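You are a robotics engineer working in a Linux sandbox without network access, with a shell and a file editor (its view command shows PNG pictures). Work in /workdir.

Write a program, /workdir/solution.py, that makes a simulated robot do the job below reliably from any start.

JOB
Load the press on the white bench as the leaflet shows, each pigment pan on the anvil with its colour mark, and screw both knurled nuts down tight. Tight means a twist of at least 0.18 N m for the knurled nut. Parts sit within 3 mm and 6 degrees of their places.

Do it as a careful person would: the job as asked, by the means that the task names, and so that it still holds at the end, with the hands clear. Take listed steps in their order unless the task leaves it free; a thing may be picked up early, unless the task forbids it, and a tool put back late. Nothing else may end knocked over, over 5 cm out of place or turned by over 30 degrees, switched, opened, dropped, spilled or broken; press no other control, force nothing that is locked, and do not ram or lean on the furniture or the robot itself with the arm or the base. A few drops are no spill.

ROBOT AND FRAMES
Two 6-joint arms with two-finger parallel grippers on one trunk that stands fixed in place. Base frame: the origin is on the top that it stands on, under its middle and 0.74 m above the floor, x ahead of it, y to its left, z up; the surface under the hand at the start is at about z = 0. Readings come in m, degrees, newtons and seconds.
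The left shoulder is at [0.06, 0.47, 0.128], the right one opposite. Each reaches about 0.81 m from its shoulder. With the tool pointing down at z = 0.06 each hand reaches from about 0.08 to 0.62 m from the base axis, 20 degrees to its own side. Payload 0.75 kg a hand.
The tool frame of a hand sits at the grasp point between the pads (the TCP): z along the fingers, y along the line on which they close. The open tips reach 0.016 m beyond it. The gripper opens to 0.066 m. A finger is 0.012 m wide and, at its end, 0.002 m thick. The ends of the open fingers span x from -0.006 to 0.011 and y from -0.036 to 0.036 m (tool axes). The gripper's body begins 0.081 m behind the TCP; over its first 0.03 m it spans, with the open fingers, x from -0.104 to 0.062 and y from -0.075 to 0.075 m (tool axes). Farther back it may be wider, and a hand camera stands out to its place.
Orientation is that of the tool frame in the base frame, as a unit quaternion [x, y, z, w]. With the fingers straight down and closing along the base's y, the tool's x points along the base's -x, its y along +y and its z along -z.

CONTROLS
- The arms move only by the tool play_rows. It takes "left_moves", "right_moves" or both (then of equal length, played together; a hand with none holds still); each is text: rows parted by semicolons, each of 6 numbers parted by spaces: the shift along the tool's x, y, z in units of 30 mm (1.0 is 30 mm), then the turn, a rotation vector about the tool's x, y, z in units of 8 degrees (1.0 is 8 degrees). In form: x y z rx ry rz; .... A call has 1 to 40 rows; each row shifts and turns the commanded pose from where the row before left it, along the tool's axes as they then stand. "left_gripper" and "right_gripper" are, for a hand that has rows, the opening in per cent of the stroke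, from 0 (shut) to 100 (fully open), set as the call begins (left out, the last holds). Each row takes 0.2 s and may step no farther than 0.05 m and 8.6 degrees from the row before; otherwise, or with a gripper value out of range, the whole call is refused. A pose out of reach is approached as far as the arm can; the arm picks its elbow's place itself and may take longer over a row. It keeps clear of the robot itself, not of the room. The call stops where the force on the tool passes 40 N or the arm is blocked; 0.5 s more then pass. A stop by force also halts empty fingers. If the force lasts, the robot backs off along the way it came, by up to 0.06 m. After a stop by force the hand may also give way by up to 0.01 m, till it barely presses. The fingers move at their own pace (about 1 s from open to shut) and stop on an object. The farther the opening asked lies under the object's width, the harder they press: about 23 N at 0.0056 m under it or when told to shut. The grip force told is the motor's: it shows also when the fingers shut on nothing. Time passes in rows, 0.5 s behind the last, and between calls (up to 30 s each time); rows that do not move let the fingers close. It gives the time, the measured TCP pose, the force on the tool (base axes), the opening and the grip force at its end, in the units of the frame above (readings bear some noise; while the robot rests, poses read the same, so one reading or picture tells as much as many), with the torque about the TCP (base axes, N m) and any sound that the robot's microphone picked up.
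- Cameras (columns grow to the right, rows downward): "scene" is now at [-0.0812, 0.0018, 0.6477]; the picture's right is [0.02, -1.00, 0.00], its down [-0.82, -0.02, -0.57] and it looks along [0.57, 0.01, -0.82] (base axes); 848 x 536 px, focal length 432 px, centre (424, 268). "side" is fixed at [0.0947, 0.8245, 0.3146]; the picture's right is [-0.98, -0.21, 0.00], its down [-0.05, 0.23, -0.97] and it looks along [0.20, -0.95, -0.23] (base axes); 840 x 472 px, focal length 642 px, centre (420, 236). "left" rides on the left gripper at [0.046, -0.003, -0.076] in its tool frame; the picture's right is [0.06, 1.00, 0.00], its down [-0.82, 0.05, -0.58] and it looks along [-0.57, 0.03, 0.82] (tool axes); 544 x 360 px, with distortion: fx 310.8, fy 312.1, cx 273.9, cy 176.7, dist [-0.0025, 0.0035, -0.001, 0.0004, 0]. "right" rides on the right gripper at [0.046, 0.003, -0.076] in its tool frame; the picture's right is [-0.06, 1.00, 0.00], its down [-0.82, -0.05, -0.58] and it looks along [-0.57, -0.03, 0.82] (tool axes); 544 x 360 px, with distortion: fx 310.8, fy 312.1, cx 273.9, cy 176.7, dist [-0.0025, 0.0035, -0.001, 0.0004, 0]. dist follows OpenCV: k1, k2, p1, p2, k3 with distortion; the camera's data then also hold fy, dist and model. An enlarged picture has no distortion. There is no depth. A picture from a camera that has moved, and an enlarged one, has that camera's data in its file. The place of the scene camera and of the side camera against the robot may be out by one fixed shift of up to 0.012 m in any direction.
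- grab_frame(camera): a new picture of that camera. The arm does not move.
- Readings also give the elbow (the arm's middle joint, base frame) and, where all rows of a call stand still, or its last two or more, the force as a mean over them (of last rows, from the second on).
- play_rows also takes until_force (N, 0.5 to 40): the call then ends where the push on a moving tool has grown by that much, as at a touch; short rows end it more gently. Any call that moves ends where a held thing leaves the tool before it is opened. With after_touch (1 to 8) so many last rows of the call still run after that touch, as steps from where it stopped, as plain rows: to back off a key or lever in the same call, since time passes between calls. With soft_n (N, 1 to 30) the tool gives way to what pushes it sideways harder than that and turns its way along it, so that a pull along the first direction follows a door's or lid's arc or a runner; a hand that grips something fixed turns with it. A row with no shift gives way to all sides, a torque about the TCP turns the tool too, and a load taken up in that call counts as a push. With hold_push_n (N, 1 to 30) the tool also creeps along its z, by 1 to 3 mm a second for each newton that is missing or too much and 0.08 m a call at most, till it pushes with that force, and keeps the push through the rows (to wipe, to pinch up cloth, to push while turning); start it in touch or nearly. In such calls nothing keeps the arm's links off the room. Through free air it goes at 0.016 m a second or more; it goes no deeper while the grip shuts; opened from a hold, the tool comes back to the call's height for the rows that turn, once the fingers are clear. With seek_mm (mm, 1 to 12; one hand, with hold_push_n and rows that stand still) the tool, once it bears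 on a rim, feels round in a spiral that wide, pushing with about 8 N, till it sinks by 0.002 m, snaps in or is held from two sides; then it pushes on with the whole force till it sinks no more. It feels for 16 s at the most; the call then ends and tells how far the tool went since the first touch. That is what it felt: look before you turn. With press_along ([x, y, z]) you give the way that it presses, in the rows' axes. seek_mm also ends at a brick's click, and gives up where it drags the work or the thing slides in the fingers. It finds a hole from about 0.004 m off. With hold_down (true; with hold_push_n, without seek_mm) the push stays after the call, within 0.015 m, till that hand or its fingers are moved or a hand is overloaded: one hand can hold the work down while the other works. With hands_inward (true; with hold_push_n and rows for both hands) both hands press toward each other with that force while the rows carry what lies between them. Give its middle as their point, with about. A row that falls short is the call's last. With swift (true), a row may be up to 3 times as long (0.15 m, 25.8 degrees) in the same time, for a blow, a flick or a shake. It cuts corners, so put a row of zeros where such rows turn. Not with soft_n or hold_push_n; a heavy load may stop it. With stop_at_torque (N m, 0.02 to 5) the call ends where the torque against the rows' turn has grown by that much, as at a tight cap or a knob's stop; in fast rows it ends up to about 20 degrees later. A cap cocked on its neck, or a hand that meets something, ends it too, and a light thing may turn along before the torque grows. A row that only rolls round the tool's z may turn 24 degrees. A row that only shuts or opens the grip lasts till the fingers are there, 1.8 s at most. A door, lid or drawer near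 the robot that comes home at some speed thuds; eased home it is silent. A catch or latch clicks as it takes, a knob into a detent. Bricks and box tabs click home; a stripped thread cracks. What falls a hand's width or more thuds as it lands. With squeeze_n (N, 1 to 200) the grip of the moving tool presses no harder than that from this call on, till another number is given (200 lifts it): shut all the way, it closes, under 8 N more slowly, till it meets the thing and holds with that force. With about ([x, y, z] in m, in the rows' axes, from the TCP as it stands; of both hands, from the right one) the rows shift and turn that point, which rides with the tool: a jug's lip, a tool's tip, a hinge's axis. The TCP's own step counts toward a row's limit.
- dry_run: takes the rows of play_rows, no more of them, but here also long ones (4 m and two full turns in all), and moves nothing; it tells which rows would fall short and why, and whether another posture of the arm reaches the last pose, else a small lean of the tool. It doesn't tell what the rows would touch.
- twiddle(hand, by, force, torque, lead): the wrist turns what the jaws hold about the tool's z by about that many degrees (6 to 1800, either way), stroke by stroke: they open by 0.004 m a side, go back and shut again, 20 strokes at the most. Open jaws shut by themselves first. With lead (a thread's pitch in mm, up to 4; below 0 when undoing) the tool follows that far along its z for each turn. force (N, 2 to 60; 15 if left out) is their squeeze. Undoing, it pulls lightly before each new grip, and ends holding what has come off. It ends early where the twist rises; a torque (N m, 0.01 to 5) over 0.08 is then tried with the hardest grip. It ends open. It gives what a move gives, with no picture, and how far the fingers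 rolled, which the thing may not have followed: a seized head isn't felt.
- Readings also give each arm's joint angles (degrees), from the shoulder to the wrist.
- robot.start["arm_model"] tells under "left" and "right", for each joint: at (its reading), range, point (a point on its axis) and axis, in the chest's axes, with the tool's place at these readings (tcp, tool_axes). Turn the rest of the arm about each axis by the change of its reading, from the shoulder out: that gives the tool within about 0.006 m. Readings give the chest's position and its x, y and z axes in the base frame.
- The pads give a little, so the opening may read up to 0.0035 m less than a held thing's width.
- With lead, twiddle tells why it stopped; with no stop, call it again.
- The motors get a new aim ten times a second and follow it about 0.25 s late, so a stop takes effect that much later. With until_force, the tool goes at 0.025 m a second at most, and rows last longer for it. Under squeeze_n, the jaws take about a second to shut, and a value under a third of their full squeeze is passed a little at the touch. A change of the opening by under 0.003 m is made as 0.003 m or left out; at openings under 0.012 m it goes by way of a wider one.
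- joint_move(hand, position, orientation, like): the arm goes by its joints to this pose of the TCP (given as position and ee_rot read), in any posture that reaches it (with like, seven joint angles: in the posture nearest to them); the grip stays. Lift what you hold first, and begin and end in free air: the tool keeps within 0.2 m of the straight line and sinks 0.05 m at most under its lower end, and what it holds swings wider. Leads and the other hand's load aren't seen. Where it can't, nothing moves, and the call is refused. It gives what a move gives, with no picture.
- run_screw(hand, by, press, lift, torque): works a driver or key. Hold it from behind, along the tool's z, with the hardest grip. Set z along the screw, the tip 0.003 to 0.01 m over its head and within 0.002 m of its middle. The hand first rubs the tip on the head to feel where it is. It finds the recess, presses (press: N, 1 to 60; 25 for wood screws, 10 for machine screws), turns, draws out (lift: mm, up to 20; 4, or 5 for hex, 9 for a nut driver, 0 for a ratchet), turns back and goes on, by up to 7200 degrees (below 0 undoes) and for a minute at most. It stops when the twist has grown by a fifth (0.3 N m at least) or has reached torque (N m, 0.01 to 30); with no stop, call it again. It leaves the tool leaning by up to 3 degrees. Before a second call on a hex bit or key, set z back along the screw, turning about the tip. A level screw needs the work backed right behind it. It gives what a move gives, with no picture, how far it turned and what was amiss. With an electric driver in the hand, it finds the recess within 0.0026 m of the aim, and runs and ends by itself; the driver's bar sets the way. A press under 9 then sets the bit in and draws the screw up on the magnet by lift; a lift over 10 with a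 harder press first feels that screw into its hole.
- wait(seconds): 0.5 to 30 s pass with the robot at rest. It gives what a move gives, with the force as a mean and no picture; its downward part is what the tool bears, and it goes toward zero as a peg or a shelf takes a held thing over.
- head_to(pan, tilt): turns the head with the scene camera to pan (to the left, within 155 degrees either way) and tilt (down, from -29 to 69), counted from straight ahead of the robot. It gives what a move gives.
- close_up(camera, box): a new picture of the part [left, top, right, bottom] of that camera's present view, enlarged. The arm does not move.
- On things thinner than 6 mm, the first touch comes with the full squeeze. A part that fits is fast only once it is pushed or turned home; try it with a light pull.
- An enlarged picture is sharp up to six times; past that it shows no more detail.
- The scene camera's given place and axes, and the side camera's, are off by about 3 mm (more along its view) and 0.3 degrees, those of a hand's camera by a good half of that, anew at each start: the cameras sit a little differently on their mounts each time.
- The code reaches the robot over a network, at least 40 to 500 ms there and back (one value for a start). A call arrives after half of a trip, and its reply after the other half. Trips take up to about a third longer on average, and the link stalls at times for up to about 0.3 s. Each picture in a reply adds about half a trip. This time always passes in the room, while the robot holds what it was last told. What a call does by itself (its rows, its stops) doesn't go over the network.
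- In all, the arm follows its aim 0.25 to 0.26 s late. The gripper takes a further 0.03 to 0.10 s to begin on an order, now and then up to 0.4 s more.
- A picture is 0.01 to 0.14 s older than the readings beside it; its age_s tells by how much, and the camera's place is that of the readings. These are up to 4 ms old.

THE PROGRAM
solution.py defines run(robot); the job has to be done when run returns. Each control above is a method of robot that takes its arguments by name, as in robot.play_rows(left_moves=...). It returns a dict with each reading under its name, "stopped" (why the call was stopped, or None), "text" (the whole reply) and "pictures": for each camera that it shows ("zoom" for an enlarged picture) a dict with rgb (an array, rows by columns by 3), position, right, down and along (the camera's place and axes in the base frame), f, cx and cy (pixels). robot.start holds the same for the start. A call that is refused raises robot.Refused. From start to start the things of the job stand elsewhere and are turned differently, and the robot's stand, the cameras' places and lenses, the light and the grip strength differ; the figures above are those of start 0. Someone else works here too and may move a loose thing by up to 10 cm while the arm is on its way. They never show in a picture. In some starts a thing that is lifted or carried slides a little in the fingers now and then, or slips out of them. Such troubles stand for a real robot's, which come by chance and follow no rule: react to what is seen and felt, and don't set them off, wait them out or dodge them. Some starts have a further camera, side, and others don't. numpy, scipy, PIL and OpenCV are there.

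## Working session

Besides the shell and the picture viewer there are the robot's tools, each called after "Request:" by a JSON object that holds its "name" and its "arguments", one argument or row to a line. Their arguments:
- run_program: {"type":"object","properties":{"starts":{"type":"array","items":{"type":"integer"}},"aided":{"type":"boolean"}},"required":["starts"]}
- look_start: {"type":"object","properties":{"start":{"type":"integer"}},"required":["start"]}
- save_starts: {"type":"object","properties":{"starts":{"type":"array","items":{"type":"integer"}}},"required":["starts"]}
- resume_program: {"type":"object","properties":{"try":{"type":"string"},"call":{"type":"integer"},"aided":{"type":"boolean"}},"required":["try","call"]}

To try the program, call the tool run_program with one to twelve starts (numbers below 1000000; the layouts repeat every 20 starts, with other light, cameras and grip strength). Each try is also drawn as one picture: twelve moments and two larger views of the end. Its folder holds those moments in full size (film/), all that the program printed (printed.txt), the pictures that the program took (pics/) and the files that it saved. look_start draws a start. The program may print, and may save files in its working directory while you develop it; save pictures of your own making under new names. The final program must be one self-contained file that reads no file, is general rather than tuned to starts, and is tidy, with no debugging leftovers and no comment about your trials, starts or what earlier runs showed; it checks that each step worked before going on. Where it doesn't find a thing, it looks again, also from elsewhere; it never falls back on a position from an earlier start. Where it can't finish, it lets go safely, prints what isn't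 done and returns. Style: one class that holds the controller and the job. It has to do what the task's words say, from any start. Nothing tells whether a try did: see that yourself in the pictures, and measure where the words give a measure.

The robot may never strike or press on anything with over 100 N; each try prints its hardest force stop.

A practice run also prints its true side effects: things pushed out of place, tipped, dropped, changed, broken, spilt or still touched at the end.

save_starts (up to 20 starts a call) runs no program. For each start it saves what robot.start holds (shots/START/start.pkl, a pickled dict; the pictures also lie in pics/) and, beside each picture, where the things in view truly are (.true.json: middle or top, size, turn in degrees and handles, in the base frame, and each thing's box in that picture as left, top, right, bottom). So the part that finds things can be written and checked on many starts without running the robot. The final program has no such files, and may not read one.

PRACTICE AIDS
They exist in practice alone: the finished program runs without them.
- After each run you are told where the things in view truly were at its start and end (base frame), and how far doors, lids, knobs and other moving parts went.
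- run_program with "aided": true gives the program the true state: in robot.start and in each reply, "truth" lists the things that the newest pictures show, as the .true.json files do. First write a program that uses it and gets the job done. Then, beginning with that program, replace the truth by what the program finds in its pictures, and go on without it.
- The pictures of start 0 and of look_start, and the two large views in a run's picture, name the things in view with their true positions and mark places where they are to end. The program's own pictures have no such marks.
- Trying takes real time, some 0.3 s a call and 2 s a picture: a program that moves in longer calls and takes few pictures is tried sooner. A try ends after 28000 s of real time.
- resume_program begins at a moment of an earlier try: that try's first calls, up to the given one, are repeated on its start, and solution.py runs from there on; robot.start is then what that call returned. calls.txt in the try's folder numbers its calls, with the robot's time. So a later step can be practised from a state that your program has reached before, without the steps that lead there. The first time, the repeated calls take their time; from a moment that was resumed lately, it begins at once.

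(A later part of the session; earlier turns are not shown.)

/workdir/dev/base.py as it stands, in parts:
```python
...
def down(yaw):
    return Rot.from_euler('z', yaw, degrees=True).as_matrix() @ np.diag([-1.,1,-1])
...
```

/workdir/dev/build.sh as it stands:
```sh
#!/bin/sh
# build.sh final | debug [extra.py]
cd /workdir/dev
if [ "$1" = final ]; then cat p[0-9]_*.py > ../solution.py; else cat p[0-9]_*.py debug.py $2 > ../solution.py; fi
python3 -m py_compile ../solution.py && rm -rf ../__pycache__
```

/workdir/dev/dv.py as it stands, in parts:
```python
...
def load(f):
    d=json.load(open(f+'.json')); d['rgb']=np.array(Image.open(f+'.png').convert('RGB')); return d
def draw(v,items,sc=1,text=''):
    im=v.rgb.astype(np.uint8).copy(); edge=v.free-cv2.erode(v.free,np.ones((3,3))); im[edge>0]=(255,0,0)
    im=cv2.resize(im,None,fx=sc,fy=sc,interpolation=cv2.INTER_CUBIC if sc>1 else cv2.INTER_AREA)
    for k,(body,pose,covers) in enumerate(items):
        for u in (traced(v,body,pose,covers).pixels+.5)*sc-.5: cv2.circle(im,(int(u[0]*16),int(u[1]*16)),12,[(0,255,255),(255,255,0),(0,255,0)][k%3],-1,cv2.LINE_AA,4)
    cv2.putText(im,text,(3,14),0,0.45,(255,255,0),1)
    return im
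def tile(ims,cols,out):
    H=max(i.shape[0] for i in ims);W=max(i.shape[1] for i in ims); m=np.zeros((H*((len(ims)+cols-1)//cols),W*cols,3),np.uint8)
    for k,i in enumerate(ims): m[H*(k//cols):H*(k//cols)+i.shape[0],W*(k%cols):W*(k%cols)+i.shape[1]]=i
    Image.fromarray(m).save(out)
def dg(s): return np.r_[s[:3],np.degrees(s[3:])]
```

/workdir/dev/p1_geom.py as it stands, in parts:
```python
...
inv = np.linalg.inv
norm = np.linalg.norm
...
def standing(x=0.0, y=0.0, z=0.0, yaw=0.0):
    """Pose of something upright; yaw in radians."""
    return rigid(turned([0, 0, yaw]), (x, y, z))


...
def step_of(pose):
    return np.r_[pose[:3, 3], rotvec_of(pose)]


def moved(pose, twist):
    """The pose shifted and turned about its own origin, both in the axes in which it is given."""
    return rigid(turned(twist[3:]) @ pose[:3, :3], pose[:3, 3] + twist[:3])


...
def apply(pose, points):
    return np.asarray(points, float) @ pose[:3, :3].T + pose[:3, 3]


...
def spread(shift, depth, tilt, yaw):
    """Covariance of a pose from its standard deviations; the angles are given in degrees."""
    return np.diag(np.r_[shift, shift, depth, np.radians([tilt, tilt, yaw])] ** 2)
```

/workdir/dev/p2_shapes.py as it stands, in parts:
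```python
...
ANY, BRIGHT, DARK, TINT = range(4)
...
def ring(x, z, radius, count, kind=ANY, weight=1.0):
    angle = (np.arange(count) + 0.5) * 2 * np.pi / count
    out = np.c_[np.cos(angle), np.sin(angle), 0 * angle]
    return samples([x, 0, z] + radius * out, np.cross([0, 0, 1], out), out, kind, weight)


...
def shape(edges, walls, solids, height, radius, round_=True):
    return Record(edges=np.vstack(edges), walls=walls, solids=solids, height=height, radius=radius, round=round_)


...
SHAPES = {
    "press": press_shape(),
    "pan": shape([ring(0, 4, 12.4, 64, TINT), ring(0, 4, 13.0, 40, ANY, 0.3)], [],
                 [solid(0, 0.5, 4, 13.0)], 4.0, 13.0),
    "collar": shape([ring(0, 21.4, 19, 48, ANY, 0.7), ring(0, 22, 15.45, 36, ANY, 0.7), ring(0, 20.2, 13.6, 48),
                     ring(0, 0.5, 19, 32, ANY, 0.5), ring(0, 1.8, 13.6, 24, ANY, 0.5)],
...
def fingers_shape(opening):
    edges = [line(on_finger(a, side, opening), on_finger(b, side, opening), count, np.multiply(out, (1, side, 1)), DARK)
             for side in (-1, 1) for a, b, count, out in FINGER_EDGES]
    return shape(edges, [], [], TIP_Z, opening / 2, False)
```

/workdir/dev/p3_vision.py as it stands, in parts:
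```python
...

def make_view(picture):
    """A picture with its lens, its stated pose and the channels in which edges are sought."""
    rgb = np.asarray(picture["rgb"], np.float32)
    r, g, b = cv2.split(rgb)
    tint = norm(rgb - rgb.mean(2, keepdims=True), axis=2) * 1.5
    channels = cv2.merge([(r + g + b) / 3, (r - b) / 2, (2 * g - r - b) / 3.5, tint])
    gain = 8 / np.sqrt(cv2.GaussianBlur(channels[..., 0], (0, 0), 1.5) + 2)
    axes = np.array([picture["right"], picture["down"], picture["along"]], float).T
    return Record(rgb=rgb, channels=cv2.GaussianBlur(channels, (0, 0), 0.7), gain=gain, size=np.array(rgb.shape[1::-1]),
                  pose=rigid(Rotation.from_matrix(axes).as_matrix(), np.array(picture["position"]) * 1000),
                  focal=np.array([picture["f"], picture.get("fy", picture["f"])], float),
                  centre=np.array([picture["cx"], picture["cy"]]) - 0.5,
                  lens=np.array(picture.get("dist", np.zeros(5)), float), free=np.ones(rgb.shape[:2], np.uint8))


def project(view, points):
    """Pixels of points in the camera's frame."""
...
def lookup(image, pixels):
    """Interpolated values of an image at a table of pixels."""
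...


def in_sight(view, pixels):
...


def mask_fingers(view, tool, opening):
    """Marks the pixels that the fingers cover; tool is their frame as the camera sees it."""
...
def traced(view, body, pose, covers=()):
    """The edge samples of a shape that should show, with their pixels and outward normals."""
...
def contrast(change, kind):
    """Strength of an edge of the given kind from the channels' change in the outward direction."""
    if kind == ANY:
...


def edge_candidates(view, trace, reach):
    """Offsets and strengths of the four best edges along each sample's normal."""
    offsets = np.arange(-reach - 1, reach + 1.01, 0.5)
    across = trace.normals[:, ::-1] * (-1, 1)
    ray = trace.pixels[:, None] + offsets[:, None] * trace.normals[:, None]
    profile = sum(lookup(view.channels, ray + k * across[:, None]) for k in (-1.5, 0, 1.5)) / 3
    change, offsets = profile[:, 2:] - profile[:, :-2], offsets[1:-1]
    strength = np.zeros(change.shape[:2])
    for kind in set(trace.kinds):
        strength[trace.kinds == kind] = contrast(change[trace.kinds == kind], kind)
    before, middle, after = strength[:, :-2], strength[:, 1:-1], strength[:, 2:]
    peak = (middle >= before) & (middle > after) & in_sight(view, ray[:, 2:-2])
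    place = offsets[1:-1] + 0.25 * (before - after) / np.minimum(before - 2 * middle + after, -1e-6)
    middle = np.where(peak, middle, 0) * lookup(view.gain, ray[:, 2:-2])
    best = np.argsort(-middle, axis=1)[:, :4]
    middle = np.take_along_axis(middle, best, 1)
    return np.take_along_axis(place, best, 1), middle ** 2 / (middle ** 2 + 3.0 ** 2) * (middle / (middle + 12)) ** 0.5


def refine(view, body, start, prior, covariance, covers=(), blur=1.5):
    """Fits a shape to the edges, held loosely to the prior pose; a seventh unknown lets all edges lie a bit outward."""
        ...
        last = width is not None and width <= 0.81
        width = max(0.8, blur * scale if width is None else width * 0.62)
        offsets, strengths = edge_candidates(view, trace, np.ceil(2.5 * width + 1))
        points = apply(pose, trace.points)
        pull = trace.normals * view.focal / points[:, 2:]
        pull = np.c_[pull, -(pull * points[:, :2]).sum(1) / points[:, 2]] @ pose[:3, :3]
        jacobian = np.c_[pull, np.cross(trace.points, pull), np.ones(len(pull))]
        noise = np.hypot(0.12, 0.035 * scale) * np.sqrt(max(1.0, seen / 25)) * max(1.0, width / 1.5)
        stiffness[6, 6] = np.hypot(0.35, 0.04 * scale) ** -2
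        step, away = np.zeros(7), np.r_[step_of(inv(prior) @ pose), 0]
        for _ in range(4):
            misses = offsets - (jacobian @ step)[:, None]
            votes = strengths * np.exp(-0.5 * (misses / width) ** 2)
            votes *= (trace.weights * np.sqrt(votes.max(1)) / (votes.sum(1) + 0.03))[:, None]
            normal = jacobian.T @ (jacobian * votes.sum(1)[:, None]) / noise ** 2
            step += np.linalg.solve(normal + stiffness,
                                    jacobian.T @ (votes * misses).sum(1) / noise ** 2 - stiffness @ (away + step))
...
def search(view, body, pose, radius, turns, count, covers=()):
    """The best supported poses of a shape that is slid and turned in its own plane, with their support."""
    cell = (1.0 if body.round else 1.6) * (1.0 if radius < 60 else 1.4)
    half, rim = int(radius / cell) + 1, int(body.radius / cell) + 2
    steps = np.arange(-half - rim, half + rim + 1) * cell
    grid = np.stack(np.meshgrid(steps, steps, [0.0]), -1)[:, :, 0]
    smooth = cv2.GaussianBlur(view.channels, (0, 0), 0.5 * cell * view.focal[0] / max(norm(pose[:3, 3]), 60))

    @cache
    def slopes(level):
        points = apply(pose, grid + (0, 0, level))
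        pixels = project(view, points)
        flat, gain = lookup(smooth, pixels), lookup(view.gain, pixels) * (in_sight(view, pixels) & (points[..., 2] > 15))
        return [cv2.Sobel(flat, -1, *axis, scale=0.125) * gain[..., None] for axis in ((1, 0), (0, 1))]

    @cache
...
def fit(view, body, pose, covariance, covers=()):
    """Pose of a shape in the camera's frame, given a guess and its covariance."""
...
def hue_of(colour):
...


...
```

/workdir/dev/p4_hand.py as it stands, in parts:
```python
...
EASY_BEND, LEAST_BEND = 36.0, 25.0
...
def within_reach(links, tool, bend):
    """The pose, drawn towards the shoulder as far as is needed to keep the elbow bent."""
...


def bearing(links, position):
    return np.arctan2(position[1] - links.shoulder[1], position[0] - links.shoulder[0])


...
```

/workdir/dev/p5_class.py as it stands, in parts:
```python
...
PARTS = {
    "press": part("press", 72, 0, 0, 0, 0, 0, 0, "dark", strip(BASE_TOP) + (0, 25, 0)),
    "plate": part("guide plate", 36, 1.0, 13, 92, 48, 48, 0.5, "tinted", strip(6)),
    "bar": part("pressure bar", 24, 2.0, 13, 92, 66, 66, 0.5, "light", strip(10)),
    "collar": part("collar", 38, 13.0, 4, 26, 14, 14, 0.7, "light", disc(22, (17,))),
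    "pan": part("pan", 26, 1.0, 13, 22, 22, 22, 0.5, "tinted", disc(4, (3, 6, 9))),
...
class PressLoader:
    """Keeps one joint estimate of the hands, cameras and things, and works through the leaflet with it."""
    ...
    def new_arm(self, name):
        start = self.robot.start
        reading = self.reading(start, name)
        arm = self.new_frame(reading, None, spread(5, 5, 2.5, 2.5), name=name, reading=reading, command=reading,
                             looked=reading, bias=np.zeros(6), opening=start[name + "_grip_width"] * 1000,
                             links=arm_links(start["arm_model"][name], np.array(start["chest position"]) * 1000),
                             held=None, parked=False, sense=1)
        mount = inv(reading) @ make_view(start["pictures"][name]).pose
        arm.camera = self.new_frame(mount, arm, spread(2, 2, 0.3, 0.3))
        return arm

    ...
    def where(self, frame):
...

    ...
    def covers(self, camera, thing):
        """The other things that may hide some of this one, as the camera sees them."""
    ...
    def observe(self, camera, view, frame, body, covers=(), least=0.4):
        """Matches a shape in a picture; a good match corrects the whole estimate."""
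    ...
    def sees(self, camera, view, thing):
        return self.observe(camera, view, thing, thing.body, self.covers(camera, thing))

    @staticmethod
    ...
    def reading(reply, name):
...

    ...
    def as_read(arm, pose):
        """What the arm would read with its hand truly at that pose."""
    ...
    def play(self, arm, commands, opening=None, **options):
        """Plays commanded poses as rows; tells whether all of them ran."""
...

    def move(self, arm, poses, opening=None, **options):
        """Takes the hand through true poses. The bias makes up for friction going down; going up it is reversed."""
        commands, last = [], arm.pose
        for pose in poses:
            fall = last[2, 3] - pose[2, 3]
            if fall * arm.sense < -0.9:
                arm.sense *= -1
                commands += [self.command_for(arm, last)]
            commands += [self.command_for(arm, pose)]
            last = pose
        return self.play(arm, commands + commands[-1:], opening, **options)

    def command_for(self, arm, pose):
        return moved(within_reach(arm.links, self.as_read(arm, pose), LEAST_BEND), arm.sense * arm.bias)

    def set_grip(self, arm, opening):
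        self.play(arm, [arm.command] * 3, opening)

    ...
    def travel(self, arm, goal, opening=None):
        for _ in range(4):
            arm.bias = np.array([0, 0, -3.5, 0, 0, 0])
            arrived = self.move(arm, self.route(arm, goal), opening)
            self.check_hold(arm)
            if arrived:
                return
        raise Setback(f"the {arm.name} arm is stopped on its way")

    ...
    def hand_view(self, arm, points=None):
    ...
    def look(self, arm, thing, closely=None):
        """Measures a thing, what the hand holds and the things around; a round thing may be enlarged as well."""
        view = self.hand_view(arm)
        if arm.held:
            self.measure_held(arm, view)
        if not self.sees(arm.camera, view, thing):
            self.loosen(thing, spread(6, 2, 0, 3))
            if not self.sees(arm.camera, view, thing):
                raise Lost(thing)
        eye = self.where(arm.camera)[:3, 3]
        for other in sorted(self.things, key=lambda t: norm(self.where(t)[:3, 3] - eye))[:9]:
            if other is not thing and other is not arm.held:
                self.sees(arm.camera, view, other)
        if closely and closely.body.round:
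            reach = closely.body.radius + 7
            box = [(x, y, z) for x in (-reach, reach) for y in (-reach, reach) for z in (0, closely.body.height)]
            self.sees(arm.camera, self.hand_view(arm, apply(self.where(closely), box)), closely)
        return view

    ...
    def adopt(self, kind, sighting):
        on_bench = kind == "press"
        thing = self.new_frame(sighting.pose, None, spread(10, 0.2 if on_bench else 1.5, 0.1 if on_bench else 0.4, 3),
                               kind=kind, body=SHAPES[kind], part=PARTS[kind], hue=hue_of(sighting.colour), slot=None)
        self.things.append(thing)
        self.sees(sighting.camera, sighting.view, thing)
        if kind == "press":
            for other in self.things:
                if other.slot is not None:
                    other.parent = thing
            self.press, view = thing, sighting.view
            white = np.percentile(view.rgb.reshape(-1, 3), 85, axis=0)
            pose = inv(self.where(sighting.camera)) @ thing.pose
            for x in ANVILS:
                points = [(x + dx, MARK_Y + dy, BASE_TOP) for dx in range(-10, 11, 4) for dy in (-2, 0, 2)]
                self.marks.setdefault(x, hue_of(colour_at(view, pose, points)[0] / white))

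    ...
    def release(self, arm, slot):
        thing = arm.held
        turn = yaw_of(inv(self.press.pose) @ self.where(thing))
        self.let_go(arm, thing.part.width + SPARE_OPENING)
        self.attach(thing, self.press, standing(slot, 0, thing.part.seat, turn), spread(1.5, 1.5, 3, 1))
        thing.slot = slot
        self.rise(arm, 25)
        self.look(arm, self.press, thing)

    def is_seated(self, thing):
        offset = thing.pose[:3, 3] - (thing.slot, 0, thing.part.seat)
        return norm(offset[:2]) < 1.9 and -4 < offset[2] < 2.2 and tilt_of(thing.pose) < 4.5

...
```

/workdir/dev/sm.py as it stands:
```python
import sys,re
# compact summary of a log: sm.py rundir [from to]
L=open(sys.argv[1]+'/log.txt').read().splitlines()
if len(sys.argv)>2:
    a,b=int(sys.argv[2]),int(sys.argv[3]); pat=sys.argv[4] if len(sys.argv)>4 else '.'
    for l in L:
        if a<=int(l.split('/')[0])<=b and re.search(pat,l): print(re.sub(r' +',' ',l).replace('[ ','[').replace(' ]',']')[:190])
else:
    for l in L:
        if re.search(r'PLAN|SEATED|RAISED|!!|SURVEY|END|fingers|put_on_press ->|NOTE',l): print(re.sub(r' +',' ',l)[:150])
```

View /tmp/m.png

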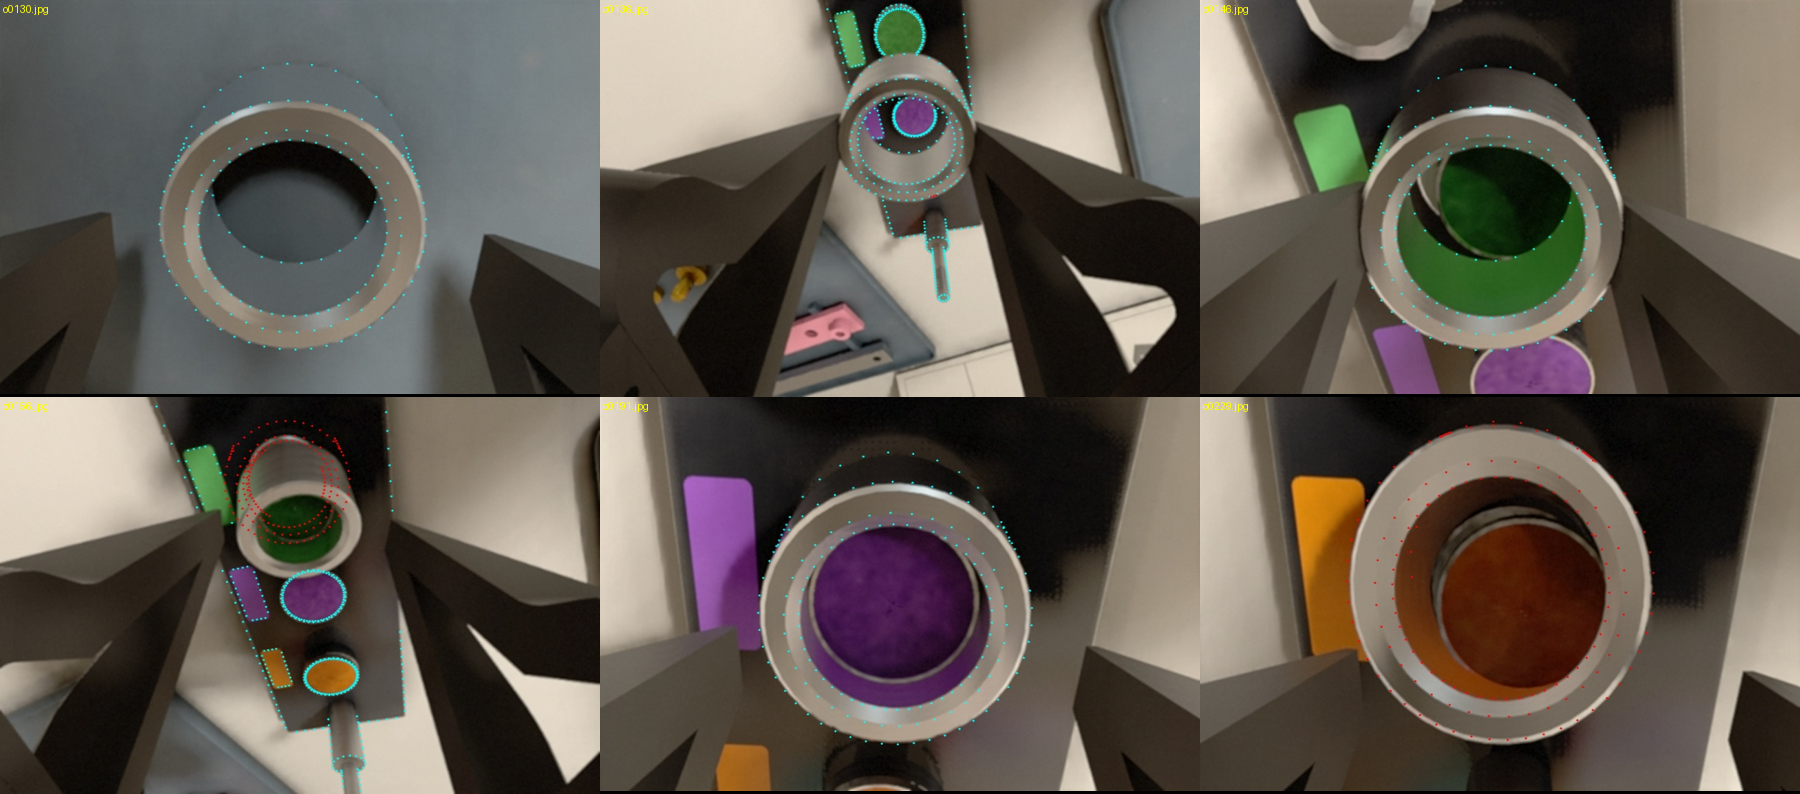

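```bash
cd /workdir/dev; cat > ed.py <<'E'
class Ed:
    def __init__(s,f): s.f=f; s.s=open(f).read()
    def rep(s,a,b):
        assert a in s.s, a
        s.s=s.s.replace(a,b); return s
    def between(s,a,b,new):
        i=s.s.index(a); j=s.s.index(b,i+1) if b else len(s.s); s.s=s.s[:i]+new+s.s[j:]; return s
    def __enter__(s): return s
    def __exit__(s,t,*a):
        if t is None: open(s.f,'w').write(s.s)
E
python3 - <<'E'
from ed import Ed
with Ed('p4_hand.py') as e:
    e.rep("def bearing(links",'''def lead(links, tool, rising):
    """The twist by which the command has to lead the hand against the joints' friction, going up or down."""
    ray = (tool[:3, 3] - links.shoulder) * (1, 1, 0)
    out, up = ray / norm(ray), np.array([0, 0, 1])
    far, high, tilt = (2.2, 0.023, 0.9) if rising else (-3.3, -0.009, -0.5)
    return np.r_[far * out + high * norm(ray) * up, np.radians(tilt) * np.cross(out, up)]


def bearing(links''')
with Ed('p5_class.py') as e:
    e.rep("parked=False, sense=1)","parked=False, rising=False)")
    e.between("    def move(self","    def set_grip",'''    def move(self, arm, poses, opening=None, **options):
        """Takes the hand through true poses; tells whether it got through."""
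        commands, last = [], arm.pose
        for pose in poses:
            climb = pose[2, 3] - last[2, 3]
            if abs(climb) > 0.9 and (climb > 0) != arm.rising:
                arm.rising = climb > 0
                commands.append(self.command_for(arm, last))
            commands.append(self.command_for(arm, pose))
            last = pose
        return self.play(arm, commands + commands[-1:], opening, **options)

    def command_for(self, arm, pose):
        read = within_reach(arm.links, self.as_read(arm, pose), LEAST_BEND)
        return moved(read, arm.bias + lead(arm.links, read, arm.rising))

''')
    e.rep("            arm.bias = np.array([0, 0, -3.5, 0, 0, 0])\n","            arm.bias = np.zeros(6)\n")
    e.rep("""            self.sees(arm.camera, self.hand_view(arm, apply(self.where(closely), box)), closely)
""","""            self.sees(arm.camera, self.hand_view(arm, apply(self.where(closely), box)), closely)
""")
    e.rep("""        return self.observe(camera, view, thing, thing.body, self.covers(camera, thing))
""","""        seen = self.observe(camera, view, thing, thing.body, self.covers(camera, thing))
        thing.confirmed |= seen
        return seen
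""")
    e.rep("hue=hue_of(sighting.colour), slot=None)","hue=hue_of(sighting.colour), slot=None,\n                               confirmed=False)")
    e.rep("        thing.slot = slot\n","        thing.slot, thing.confirmed = slot, False\n")
    e.rep("return norm(offset[:2]) < 1.9 and","return thing.confirmed and norm(offset[:2]) < 1.9 and")
E
./build.sh debug
```

```text
(no output)
```

Request:
{"name": "run_program", "arguments": {
  "starts": [5]
}}

```text
start 5: the program ran to its end; ended at 882 s after 483 calls; force stops 0; side effects: none; picture: runs/011_start5/film.png
truly, at the start (base frame, m): three pan press middle [0.22, 0.0, 0.046], turned -17.0 degrees; pan of loose green pigment middle [0.266, 0.186, 0.015], turned -88.0 degrees; die collar middle [0.342, 0.332, 0.015], turned -88.0 degrees; pressing tile middle [0.422, 0.335, 0.014], turned -88.0 degrees; brass plunger middle [0.262, -0.19, 0.021], turned -90.0 degrees; pan of loose purple pigment middle [0.262, 0.33, 0.015], turned -88.0 degrees; die collar middle [0.344, 0.26, 0.015], turned -88.0 degrees; pressing tile middle [0.424, 0.263, 0.014], turned -88.0 degrees; brass plunger middle [0.262, -0.25, 0.021], turned -90.0 degrees; pan of loose orange pigment middle [0.264, 0.258, 0.015], turned -88.0 degrees; die collar middle [0.346, 0.188, 0.015], turned -88.0 degrees; pressing tile middle [0.426, 0.191, 0.014], turned -88.0 degrees; brass plunger middle [0.262, -0.31, 0.021], turned -90.0 degrees; guide plate middle [0.379, -0.25, 0.022], turned -90.0 degrees; pressure bar middle [0.447, -0.25, 0.018], turned -90.0 degrees; knurled nut middle [0.315, -0.21, 0.012], turned -90.0 degrees
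truly, at the end (base frame, m): three pan press middle [0.22, 0.0, 0.046], turned -17.0 degrees; pan of loose green pigment middle [0.174, 0.015, 0.024], turned -59.0 degrees; die collar middle [0.342, 0.332, 0.015], turned -88.0 degrees; pressing tile middle [0.422, 0.335, 0.014], turned -88.0 degrees; brass plunger middle [0.262, -0.19, 0.021], turned -90.0 degrees; pan of loose purple pigment middle [0.22, -0.001, 0.024], turned -91.0 degrees; die collar middle [0.22, -0.001, 0.025], turned -42.0 degrees; pressing tile middle [0.424, 0.263, 0.014], turned -88.0 degrees; brass plunger middle [0.262, -0.25, 0.021], turned -90.0 degrees; pan of loose orange pigment middle [0.265, -0.015, 0.024], turned -74.0 degrees; die collar middle [0.174, 0.015, 0.025], turned -76.0 degrees; pressing tile middle [0.426, 0.191, 0.014], turned -88.0 degrees; brass plunger middle [0.262, -0.31, 0.021], turned -90.0 degrees; guide plate middle [0.379, -0.25, 0.022], turned -90.0 degrees; pressure bar middle [0.447, -0.25, 0.018], turned -90.0 degrees; knurled nut middle [0.315, -0.21, 0.012], turned -90.0 degrees
Not finished: the collar does not sit
```

```bash
cd /workdir/dev; python3 sm.py ../runs/011_start5
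```

```text
2/4 see fingers ok 0.55/116/4 [ 0.7 0.2 0.8 -0.4 0.2 -0.4] sd [2. 2.1 2. 0.3 0.3 0.3]
4/7 see fingers ok 0.76/116/1 [-0. -0. 0. -0.1 -0. -0. ] sd [0.1 0.1 0.2 0.1 0.1 0.1]
6/11 see fingers ok 0.71/116/8 [ 1.3 -1.1 -2.4 0.6 0.3 0.2] sd [2. 2.1 2. 0.3 0.3 0.3]
8/14 see fingers ok 0.72/116/2 [-0. 0. 0.1 0. 0.1 0. ] sd [0.1 0. 0.2 0.1 0.1 0.1]
8/14 SURVEY
15/22 PLAN pan -48.0 left cost 0.6 lean 0 rest None 0.1s
42/101 put_on_press -> 0.3
46/104 SEATED pan True [-0.6 0.3 -1.4] tilt 0.8
46/104 PLAN pan 0.0 left cost 0.2 lean 0 rest None 0.0s
70/157 put_on_press -> 0.0
74/160 SEATED pan True [-0.2 -0.1 -1.4] tilt 0.6
74/160 PLAN pan 48.0 left cost 0.3 lean 0 rest None 0.0s
100/217 put_on_press -> -0.5
104/220 SEATED pan True [-0.6 -0.4 -0.9] tilt 0.1
104/220 PLAN collar -48.0 left cost 0.4 lean 0 rest None 0.1s
133/276 put_on_press -> 1.4
137/279 SEATED collar False [-0.6 0.6 2.4] tilt 0.2
137/279 PLAN collar -48.0 left cost 0.6 lean 0 rest None 0.1s
164/323 put_on_press -> 1.6
168/327 SEATED collar False [-0.3 -0.2 2.8] tilt 0.2
168/327 PLAN collar -48.0 left cost 0.6 lean 0 rest None 0.1s
197/378 put_on_press -> 2.2
201/383 SEATED collar False [-0.3 -0.2 2.8] tilt 0.2
201/383 PLAN collar -48.0 left cost 0.6 lean 0 rest None 0.1s
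234/445 put_on_press -> 1.3
238/449 SEATED collar False [-0.5 0.7 2.5] tilt 0.3
238/449 PLAN collar -48.0 right cost 0.6 lean 0 rest None 0.1s
270/518 put_on_press -> 0.2
274/523 SEATED collar True [-0.7 0.1 1. ] tilt 0.8
274/523 PLAN collar 0.0 left cost 0.2 lean 0 rest None 0.0s
302/580 put_on_press -> 1.7
306/584 SEATED collar False [-0.4 0.1 2.4] tilt 0.2
306/584 PLAN collar 0.0 left cost 0.3 lean 0 rest None 0.0s
335/632 put_on_press -> 1.5
339/636 SEATED collar False [-0.1 -0.3 2.6] tilt 0.2
339/636 PLAN collar 0.0 left cost 0.3 lean 0 rest None 0.1s
375/703 put_on_press -> 1.8
379/707 SEATED collar False [-0.6 -0.3 2.5] tilt 0.1
379/707 PLAN collar 0.0 left cost 0.3 lean 0 rest None 0.1s
412/769 put_on_press -> 1.3
416/773 SEATED collar False [-0.5 -0.1 2.5] tilt 0.2
416/773 PLAN collar 0.0 left cost 0.3 lean 0 rest None 0.0s
444/820 put_on_press -> 1.4
448/823 SEATED collar False [ 0. -0.1 2.5] tilt 0.2
448/823 PLAN collar 0.0 left cost 0.3 lean 0 rest None 0.0s
479/878 put_on_press -> 1.4
483/882 SEATED collar False [-0.7 -0.4 2.3] tilt 0.4
483/882 END
```

```bash
cd /workdir/runs/011_start5; ls pics/*.png | sed -n 5,32p | tr '\n' ' '; echo; sed -n 1,6p calls.txt | cut -c1-150; grep -n -E 'close_up|grab' calls.txt | sed -n 1,24p | cut -c1-70 | tr '\n' ';'; python3 ../../dev/sm.py . 104 137 'mv|err|see (press|collar)|settle|lower'
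```

```text
pics/002_left.png pics/005_left.png pics/007_right.png pics/010_right.png pics/015_scene.png pics/016_zoom.png pics/017_zoom.png pics/018_zoom.png pics/021_left.png pics/025_left.png pics/026_zoom.png pics/032_left.png pics/035_left.png pics/039_left.png pics/040_zoom.png pics/058_left.png pics/059_zoom.png pics/062_left.png pics/064_left.png pics/065_zoom.png pics/075_left.png pics/077_left.png pics/081_left.png pics/082_zoom.png pics/093_left.png pics/094_zoom.png pics/096_left.png pics/100_left.png 
1 3.5 s play_rows
2 3.7 s grab_frame
3 6.7 s play_rows
4 6.9 s grab_frame
5 11.1 s play_rows
6 11.2 s grab_frame
2:2 3.7 s grab_frame;4:4 6.9 s grab_frame;6:6 11.2 s grab_frame;8:8 14.4 s grab_frame;12:12 22.2 s grab_frame;13:13 22.5 s close_up;14:14 22.8 s close_up;15:15 23.1 s close_up;17:17 48.4 s grab_frame;20:20 54.7 s grab_frame;21:21 55.1 s close_up;26:26 66.1 s grab_frame;28:28 69.8 s grab_frame;31:31 75.3 s grab_frame;32:32 75.7 s close_up;45:45 104.7 s grab_frame;46:46 105.1 s close_up;48:48 110.7 s grab_frame;50:50 114.2 s grab_frame;51:51 114.6 s close_up;58:58 132.6 s grab_frame;60:60 136.3 s grab_frame;63:63 141.9 s grab_frame;64:64 142.2 s close_up;104/220 err [-0.3 6.3 -0.6 2.8 -0.8 -0.] held None
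105/226 mv 18 z92.1 miss [0.8 -3.4 1. -0.2 0.1 -0.2] bias [0. 0. 0. 0. 0. 0.] F [-0.2 -0.8 5.] w49.3 post [90. 65. -16.]
106/226 see collar ok 0.57/131/2 [0. 2.8 3.6 0.7 -1.2 -0.] sd [5.6 5.6 4.8 1.4 1.4 3.5]
106/226 err [0.3 5.7 -4. 3.3 0.2 -0.1] held None
106/226 settle 1.5 2.0
107/229 mv 9 z49.1 miss [0.4 -1.5 -0.1 -0.1 0.2 -0.1] bias [0. 0. 0. 0. 0. 0.] F [1.4 -1.8 4.6] w49.3 post [94. 57. -17.]
108/231 mv 7 z49.1 miss [0.7 -0.6 0.8 -0. -0.1 -0.2] bias [0.4 -1.3 -0.1 -0.1 0.2 -0.1] F [1. -0.5 5.4] w49.3 post [94. 57. -17.]
109/231 see collar ok 0.50/131/3 [0.6 0.3 -1.5 0. 0.2 -0.] sd [0.8 0.8 1. 0.3 0.3 3.3]
110/231 see collar ok 0.49/131/13z [0.4 0.1 -1.1 0.1 0.5 0.1] sd [0.2 0.1 0.4 0.2 0.2 3.3]
110/231 err [-1.1 6.3 -1.5 2.8 -0. -0.] held None
110/231 settle 0.8 1.2
111/234 mv 7 z33.1 miss [0.4 -0.8 -0.2 0.1 -0.1 -0.2] bias [0.4 -1.3 -0.1 -0.1 0.2 -0.1] F [1.4 -0.8 4.3] w49.3 post [95. 55. -17.]
112/237 mv 7 z33.1 miss [-1.1 -0.4 0.7 -0.1 -0.1 0.3] bias [0.7 -2.1 -0.3 0. 0.1 -0.2] F [0.9 -1.3 5.3] w49.3 post [94. 55. -17.]
113/240 mv 7 z33.1 miss [-0.1 -0.8 0.6 -0.1 -0. -0.] bias [-0.3 -2.3 0.4 -0.1 -0. -0.] F [0.7 0. 4.6] w49.3 post [95. 55. -17.]
114/242 mv 7 z33.1 miss [0. 0.2 -0.7 0.1 0.2 -0.2] bias [-0.4 -2.8 0.8 -0.1 -0.1 -0.] F [2.5 -1.3 4.4] w49.3 post [94. 55. -16.]
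116/246 mv 5 z68.0 miss [0.8 0.8 1.5 -0. -0.3 -0.] bias [-0.4 -2.8 0.8 -0.1 -0.1 -0.] F [0.8 0. -7.4] w36.9 post [92. 61. -16.]
117/251 mv 21 z147.3 miss [0.2 -2.7 1.4 -0.4 0.2 -0.2] bias [0. 0. 0. 0. 0. 0.] F [-0.1 -1.6 4.5] w36.9 post [64. 81. 59.]
118/251 see collar NO 0.40/118/9 [0.2 0. -1.6 -0.3 3.1 0.] sd [0.8 0.6 0.8 1. 1.4 1.5]
118/251 see collar ok 0.40/118/1 [0.3 0.1 -2. -0.1 3.3 0.] sd [3.1 0.6 3.1 1. 8.1 1.5]
118/251 see press ok 0.55/166/1 [-5. -1.6 -1.9 -0.3 0.9 -0.3] sd [6.5 6.5 5.2 1.5 1.5 1.7]
118/251 err [1.5 6.1 -0.5 2.8 -1. 0.3] held [-2.1 0.2 2.2 0.3 3.5 0.3]
118/251 settle 3 3
119/255 mv 11 z89.4 miss [-0.3 -4.4 2. -0.3 0.6 0.2] bias [0. 0. 0. 0. 0. 0.] F [0.7 -2.2 4.1] w36.9 post [74. 68. 61.]
120/258 mv 7 z89.4 miss [-0.6 1. 0.5 0.1 0.3 0.1] bias [-0.1 -3.8 1.8 -0.3 0.5 0.2] F [0.1 -2.2 4.3] w36.9 post [73. 68. 60.]
121/258 see collar ok 0.59/120/18 [-0.6 -0. 1.9 0.1 -2.9 -0.1] sd [0.5 0.1 0.6 0.3 1. 1.5]
121/258 see press ok 0.60/163/1 [0.8 0.5 -0.7 0. -0.2 0.] sd [1.2 1.2 1.1 0.3 0.3 0.3]
121/258 err [0.9 5.8 0.4 2.8 -0.8 0.3] held [-0.1 0.1 0. 0.2 0.6 0.4]
121/258 settle 1.0 1.2 4.0
122/261 mv 9 z59.4 miss [-0.6 0.5 1.3 -0.1 0.2 0.1] bias [-0.1 -3.8 1.8 -0.3 0.5 0.2] F [-0.1 -2.5 4.6] w36.9 post [74. 66. 58.]
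123/264 mv 7 z59.4 miss [-0. 0.3 0.2 -0.3 -0.3 -0.] bias [-0.6 -3.4 2.9 -0.4 0.7 0.3] F [-0.7 0.8 3.7] w36.9 post [74. 66. 58.]
124/264 see collar ok 0.66/119/2 [-0.3 -0. 0.8 0. -0.3 0.] sd [0.5 0.1 0.6 0.2 1. 1.4]
124/264 see press ok 0.60/138/3 [0.7 -0.1 0.3 -0.1 -0.1 0.3] sd [0.7 0.7 0.7 0.2 0.2 0.2]
125/264 see collar ok 0.69/118/8z [0.2 0. -0.7 0. 0.2 0.1] sd [0.1 0.1 0.3 0.1 0.1 1.4]
125/264 err [0.2 6.3 0.2 2.9 -0.8 -0.1] held [0. 0.1 -0.1 0.2 0.5 0.3]
125/264 settle 0.7 1.2 2.0
126/267 mv 7 z57.7 miss [0. 0.2 0. 0.2 -0.1 -0.2] bias [-0.6 -3.4 2.9 -0.4 0.7 0.3] F [0.1 -1.9 4.4] w36.9 post [74. 65. 58.]
126/267 lower 2.5
127/268 mv 2 z55.2 miss [0.3 -0.2 0.5 0.2 -0.1 -0.2] bias [-0.6 -3.3 2.9 -0.4 0.7 0.2] F [-0.2 1.6 3.3] w36.9 post [75. 65. 58.]
128/270 mv 2 z52.7 miss [-0. 0.4 -0.6 0.2 -0.1 -0.2] bias [-0.5 -3.4 2.9 -0.3 0.6 0.1] F [0.5 -0.8 3.7] w36.9 post [75. 65. 58.]
129/271 mv 2 z50.2 miss [0.1 -0.1 -0.6 0.2 -0. -0.2] bias [-0.6 -3.3 2.9 -0.2 0.5 0.] F [0.8 -1.7 5.] w36.9 post [75. 64. 58.]
130/272 mv 2 z47.7 miss [0.1 -0.8 0.6 0.1 -0.1 -0.3] bias [-0.5 -3.4 2.9 -0.1 0.5 -0.1] F [-0.1 1.1 3.7] w36.9 post [75. 64. 58.]
131/273 mv 2 z45.2 miss [0.4 -1.2 0.1 -0.3 -0.1 -0.] bias [-0.5 -3.7 2.9 -0.1 0.5 -0.2] F [0.5 3.5 3.5] w36.9 post [75. 64. 58.]
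132/275 mv 2 z43.3 miss [0.1 -0.6 -1.3 -0.2 0. -0.] bias [-0.4 -4.1 2.9 -0.2 0.4 -0.2] F [-0.3 2.2 8.2] w36.9 post [75. 63. 58.]
133/276 mv 2 z41.9 miss [0.1 -0.6 -2.7 -0.2 0. -0.] bias [-0.3 -4.3 2.9 -0.3 0.4 -0.2] F [-0.7 4.1 9.4] w36.9 post [75. 63. 58.]
133/276 lower -> 1.4
135/279 mv 4 z65.1 miss [0.2 1.2 1.8 -0.8 -0.2 0.1] bias [-0.3 -4.3 2.9 -0.3 0.4 -0.2] F [1. -1.3 -7.8] w48.7 post [72. 69. 58.]
136/279 see press ok 0.58/169/5 [-0.4 -0. -0.2 -0. -0.1 -0.] sd [0.3 0.3 0.3 0.1 0.1 0.1]
136/279 see collar ok 0.63/125/9 [-1.2 0.5 4.3 0. -0.2 -0.] sd [1.5 1.5 1.5 3. 3. 1.]
137/279 see collar ok 0.65/125/27z [0.5 0.3 -2. 0.2 0.3 0.] sd [0.2 0.2 0.4 0.2 0.2 1.]
137/279 err [0.7 6. 0.6 2.9 -0.7 -0.] held None
```

```bash
cd /workdir/dev; cat > cal.py <<'E'
from dv import *
import re
run=sys.argv[1]; kind=sys.argv[2]
log=open(run+'/log.txt').read().splitlines()
pics=[f[:-4] for f in sorted(glob.glob(run+'/pics/*.png')) if '/000_' not in f]
calls=[int(l.split()[0]) for l in open(run+'/calls.txt') if 'grab_frame' in l or 'close_up' in l]
P=dict(zip(calls,pics)); assert len(calls)==len(pics),(len(calls),len(pics))
st=pickle.load(open(sorted(glob.glob(run+'/state*.pkl'))[-1],'rb')); press=st['press'].pose
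out=[];ims=[]
for i,l in enumerate(log):
    if 'PLAN' in l: slot=float(l.split()[3]); hand=l.split()[4]
    if 'SEATED '+kind in l:
        n=int(l.split('/')[0]); err=np.array(re.search(r'err \[(.*?)\]',log[i-1]).group(1).split(),float); err[3:]=np.radians(err[3:])
        w,z=make_view(load(P[n-1])),make_view(load(P[n]))
        arm=[a for a in st['arms'] if a.name==hand][0]
        tool=moved(w.pose@inv(arm.camera.pose),err); cam=tool@arm.camera.pose
        op=PARTS[kind].width+11
        for v in (w,z): mask_fingers(v,inv(arm.camera.pose),op)
        g=inv(cam)@press; seat=standing(slot,0,PARTS[kind].seat)
        cov=[(t.body,g@t.pose) for t in st['things'] if t.slot is not None and t.slot<slot]+[(SHAPES[kind],g@seat)]
        f=fit(w,SHAPES['press'],g,spread(3,3,1,1),cov)
        C=np.diag(np.r_[1,1,1e-3,1e-5,1e-5,1e-5]**2)
        row=[]
        for v in (z,w):
            p=refine(v,SHAPES[kind],f.pose@seat,f.pose@seat,C,(),1.0).pose
            E=SHAPES[kind].edges; key=np.round(np.c_[np.hypot(E[:,0],E[:,1]),E[:,2]],2)
            for r,h in sorted(set(map(tuple,key))):
                k=int(E[(key==(r,h)).all(1)][0,9])
                b=Record(**{**SHAPES[kind].__dict__,'edges':ring(0,h,r,120,k),'walls':[]})
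                t=traced(v,b,p)
                if len(t.points)<8: row.append(np.nan); continue
                sc=v.focal[0]/t.depth
                o,s=edge_candidates(v,t,np.ceil(0.8*sc)); good=s[:,0]>0.3
                d=((project(v,apply(p,t.points*(1+1/r,1+1/r,1)))-t.pixels)*t.normals).sum(1)
                row.append(np.median(o[good,0]/d[good]) if good.sum()>6 else np.nan)
            if v is z and len(ims)<2: ims.append(draw(z,[(SHAPES[kind],p,())],2))
        print(n,hand,'%.2f'%f.score,np.array(row),(inv(f.pose@seat)@p)[:2,3]); out.append(row)
print(sorted(set(map(tuple,key.tolist())))); print(np.nanmedian(out,0)); tile(ims,2,'/tmp/m.png')
E
python3 cal.py ../runs/011_start5 pan; python3 cal.py ../runs/011_start5 collar
```

```text
46 left 0.62 [-0.18  0.02 -0.32  0.28] [-1.13 -0.02]
74 left 0.60 [-0.17  0.07 -0.39  0.31] [-0.77  0.22]
104 left 0.55 [-0.15 -0.01 -0.14  0.25] [-1.01 -0.51]
[(12.4, 4.0), (13.0, 4.0)]
[-0.17  0.02 -0.32  0.28]
137 left 0.45 [ 0.28  0.03  0.1   0.03  0.15 -0.02 -0.03  0.12  0.07  0.36] [0.43 0.69]
168 left 0.42 [ 0.43  0.03  0.11  0.13  0.16  0.41 -0.05  0.14  0.06  0.36] [ 0.84 -0.38]
201 left 0.41 [ 0.49  0.02  0.1   0.07  0.15  0.23 -0.05  0.15  0.    0.35] [ 0.74 -0.43]
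238 left 0.45 [ 0.52  0.02  0.1   0.06  0.15  0.41 -0.05  0.14  0.14  0.35] [0.41 0.72]
274 right 0.61 [ 0.28 -0.01  0.02 -0.18  0.04  0.28 -0.02  0.06 -0.07  0.2 ] [-0.8   0.16]
306 left 0.48 [ 0.48  0.02  0.07 -0.18  0.15  0.44 -0.04  0.11 -0.03  0.34] [-1.24  0.26]
339 left 0.47 [ 0.33 -0.01  0.07  0.01  0.12  0.23 -0.08  0.09  0.02  0.3 ] [ 0.92 -0.1 ]
379 left 0.45 [ 0.6  -0.    0.05  0.02  0.1   0.1  -0.07  0.09  0.06  0.29] [ 0.5  -0.19]
416 left 0.46 [ 0.52 -0.02  0.04 -0.04  0.1   0.32 -0.1   0.08  0.02  0.28] [ 0.45 -0.02]
448 left 0.46 [ 0.42  0.01  0.08  0.03  0.14  0.11 -0.06  0.13  0.07  0.34] [1.12 0.1 ]
483 left 0.46 [ 0.52 -0.01  0.05 -0.01  0.1   0.35 -0.08  0.09  0.02  0.3 ] [ 0.25 -0.36]
[(13.6, 1.8), (13.6, 20.2), (15.45, 22.0), (19.0, 0.5), (19.0, 21.4)]
[ 0.48  0.01  0.07  0.02  0.14  0.28 -0.05  0.11  0.02  0.34]
```

```bash
cd /workdir/dev; python3 - <<'E'
from ed import Ed
with Ed('p3_vision.py') as e:
    e.between("    r, g, b = cv2.split(rgb)","    axes = np.array",'''    light = 255 * (rgb / 255) ** GAMMA
    r, g, b = cv2.split(light)
    tint = norm(light - light.mean(2, keepdims=True), axis=2) * 1.5
    channels = cv2.merge([(r + g + b) / 3, (r - b) / 2, (2 * g - r - b) / 3.5, tint])
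    level = 255 * (cv2.GaussianBlur(channels[..., 0], (0, 0), 1.5) / 255) ** (1 / GAMMA) + 2
    gain = 8 / np.sqrt(level) / (GAMMA * (level / 255) ** (GAMMA - 1))
''')
    e.rep("def make_view(picture):","GAMMA = float(__import__('os').environ.get('G', 2.2))\n\n\ndef make_view(picture):")
E
sed -i 's/for t in st\[.things.\] if t.slot is not None and t.slot<slot\]/for t in st["things"] if t.slot is not None and (kind!="pan" or t.slot<slot)]/' cal.py
for g in 1.5 2.2; do echo G $g; G=$g python3 cal.py ../runs/011_start5 pan | tail -5;  G=$g python3 cal.py ../runs/011_start5 collar | sed -n '1,2p;5,7p;13p'; done
```

```text
G 1.5
46 left 0.66 [0.58 0.   0.52 0.2 ] [-0.78  0.55]
74 left 0.67 [0.62 0.02 0.63 0.21] [-0.94  0.19]
104 left 0.58 [-0.17 -0.01  0.2   0.13] [-0.97 -0.51]
[(12.4, 4.0), (13.0, 4.0)]
[0.58 0.   0.52 0.2 ]
137 left 0.61 [ 0.28  0.03  0.06  0.02  0.08 -0.03  0.04  0.1   0.03  0.22] [0.38 0.67]
168 left 0.57 [0.45 0.06 0.1  0.15 0.12 0.41 0.05 0.14 0.06 0.25] [ 0.82 -0.4 ]
274 right 0.68 [ 0.41 -0.01 -0.   -0.16 -0.    0.35  0.01  0.03 -0.08  0.13] [-0.86  0.13]
306 left 0.61 [ 0.32  0.01  0.04  0.03  0.07  0.2   0.02  0.04 -0.01  0.19] [0.47 0.14]
339 left 0.62 [ 0.32  0.01  0.04 -0.    0.06  0.12  0.01  0.05 -0.3   0.19] [ 0.78 -0.14]
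[ 0.44  0.01  0.04  0.02  0.07  0.25  0.02  0.08 -0.08  0.2 ]
G 2.2
46 left 0.66 [ 0.53 -0.05  0.56  0.08] [-0.86  0.36]
74 left 0.69 [ 0.54 -0.07  0.62  0.08] [-0.47  0.22]
104 left 0.59 [-0.19 -0.03  0.36  0.01] [-1.02 -0.5 ]
[(12.4, 4.0), (13.0, 4.0)]
[ 0.53 -0.05  0.56  0.08]
137 left 0.62 [ 0.24  0.04  0.03 -0.01  0.01 -0.04  0.12  0.08 -0.13  0.11] [0.33 0.65]
168 left 0.58 [ 0.53  0.08  0.08  0.09  0.07  0.3   0.14  0.12 -0.02  0.16] [ 0.79 -0.42]
274 right 0.68 [ 0.51  0.01 -0.02 -0.15 -0.03  0.18  0.06  0.01 -0.13  0.09] [-0.84  0.13]
306 left 0.62 [ 0.42  0.02  0.01  0.02  0.    0.05  0.1   0.02 -0.15  0.08] [0.49 0.12]
339 left 0.63 [ 0.32  0.01  0.   -0.02 -0.01 -0.03  0.08  0.02 -0.31  0.08] [ 0.78 -0.17]
[ 0.44  0.02  0.01  0.01  0.    0.18  0.1   0.06 -0.18  0.1 ]
```

```bash
cd /workdir/dev; python3 - <<'E'
from ed import Ed
with Ed('p3_vision.py') as e:
    e.rep("GAMMA = float(__import__('os').environ.get('G', 2.2))","GAMMA = 2.2")
    e.rep('''    """A picture with its lens, its stated pose and the channels in which edges are sought."""''','''    """A picture with its lens, its stated pose and the channels, linear in light, in which edges are sought."""''')
    e.rep("tint = norm(light - light.mean(2, keepdims=True), axis=2) * 1.5","tint = norm(rgb - rgb.mean(2, keepdims=True), axis=2) * 1.5")
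    e.rep("    gain = 8 / np.sqrt(level) / (GAMMA * (level / 255) ** (GAMMA - 1))\n","    gain = cv2.merge([8 / np.sqrt(level) / (GAMMA * (level / 255) ** (GAMMA - 1))] * 3 + [8 / np.sqrt(level)])\n")
    e.between("    strength = np.zeros(change.shape[:2])","    before, middle, after",'''    strength, weighted = np.zeros((2,) + change.shape[:2])
    gain = lookup(view.gain, ray[:, 1:-1])
    for kind in set(trace.kinds):
        rows = trace.kinds == kind
        strength[rows], weighted[rows] = contrast(change[rows], kind), contrast(change[rows] * gain[rows], kind)
''')
    e.rep("middle = np.where(peak, middle, 0) * lookup(view.gain, ray[:, 2:-2])","middle = np.where(peak, weighted[:, 1:-1], 0)")
    e.rep("""        flat, gain = lookup(smooth, pixels), lookup(view.gain, pixels) * (in_sight(view, pixels) & (points[..., 2] > 15))
        return [cv2.Sobel(flat, -1, *axis, scale=0.125) * gain[..., None] for axis in ((1, 0), (0, 1))]""","""        flat, visible = lookup(smooth, pixels), in_sight(view, pixels) & (points[..., 2] > 15)
        gain = lookup(gains, pixels) * visible[..., None]
        return [cv2.Sobel(flat, -1, *axis, scale=0.125) * gain for axis in ((1, 0), (0, 1))]""")
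    e.rep("""    smooth = cv2.GaussianBlur(view.channels, (0, 0), 0.5 * cell * view.focal[0] / max(norm(pose[:3, 3]), 60))
""","""    blur = 0.5 * cell * view.focal[0] / max(norm(pose[:3, 3]), 60)
    smooth, gains = cv2.GaussianBlur(view.channels, (0, 0), blur), 1 / cv2.GaussianBlur(1 / view.gain, (0, 0), 2 * blur)
""")
    e.rep("np.hypot(0.35, 0.04 * scale)","np.hypot(0.3, 0.04 * scale)")
with Ed('p2_shapes.py') as e:
    e.rep("ring(0, 4, 12.4, 64, TINT), ring(0, 4, 13.0, 40, ANY, 0.3)","ring(0, 4, 12.2, 64, TINT), ring(0, 4, 13.0, 40, BRIGHT, 0.5)")
E
cat > e6.py <<'E'
from dv import *
R=[]
for n in range(20):
    st=pickle.load(open(f'../shots/{n}/start.pkl','rb'))
    for h,y in (('left',-2.9),('right',2.9)):
        v=make_view(st['pictures'][h]); m=inv(PressLoader.reading(st,h))@v.pose; m[:3,3]=(46.5,y,-76)
        f=fit(v,fingers_shape(66),inv(m),spread(2,2,.3,.3)); R.append(np.r_[dg(step_of(m@f.pose)),f.score,f.surprise])
R=np.array(R); print(R.mean(0),'\n',R.std(0),'\n',R.min(0),'\n',R.max(0)); print(R[::2].mean(0),R[1::2].mean(0))
E
python3 e6.py; python3 cal.py ../runs/011_start5 pan | tail -5; python3 offline.py 16 0 | grep -v '^  '
```

```text
[-0.21  0.13 -0.01 -0.02  0.28 -0.07  0.68  4.74] 
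 [1.29 1.06 1.56 0.41 0.14 0.19 0.09 2.44] 
 [-3.34 -2.27 -4.01 -0.68  0.06 -0.45  0.43  1.48] 
 [ 2.81  2.58  3.24  0.69  0.7   0.29  0.83 10.66]
[-0.26  0.24 -0.2  -0.37  0.27 -0.2   0.75  4.66] [-0.15  0.03  0.19  0.32  0.29  0.06  0.61  4.81]
46 left 0.61 [ 0.02 -0.03 -0.12  0.13] [-1.04  0.05]
74 left 0.62 [-0.   -0.02 -0.23  0.13] [-0.88  0.2 ]
104 left 0.55 [ 0.07 -0.04  0.09  0.08] [-1.25 -0.58]
[(12.2, 4.0), (13.0, 4.0)]
[ 0.02 -0.03 -0.12  0.13]Traceback (most recent call last):
  File "/workdir/dev/offline.py", line 12, in <module>
    for a in d.arms: a.parked=True; m=a.camera.pose; d.find_fingers(a); print('mount',dg(twist_between(m,a.camera.pose)))
                                                     ~~~~~~~~~~~~~~^^^
  File "<string>", line 891, in find_fingers
  File "<string>", line 801, in travel
  File "<string>", line 767, in move
  File "<string>", line 750, in play
AttributeError: 'Fake' object has no attribute 'play_rows'
```

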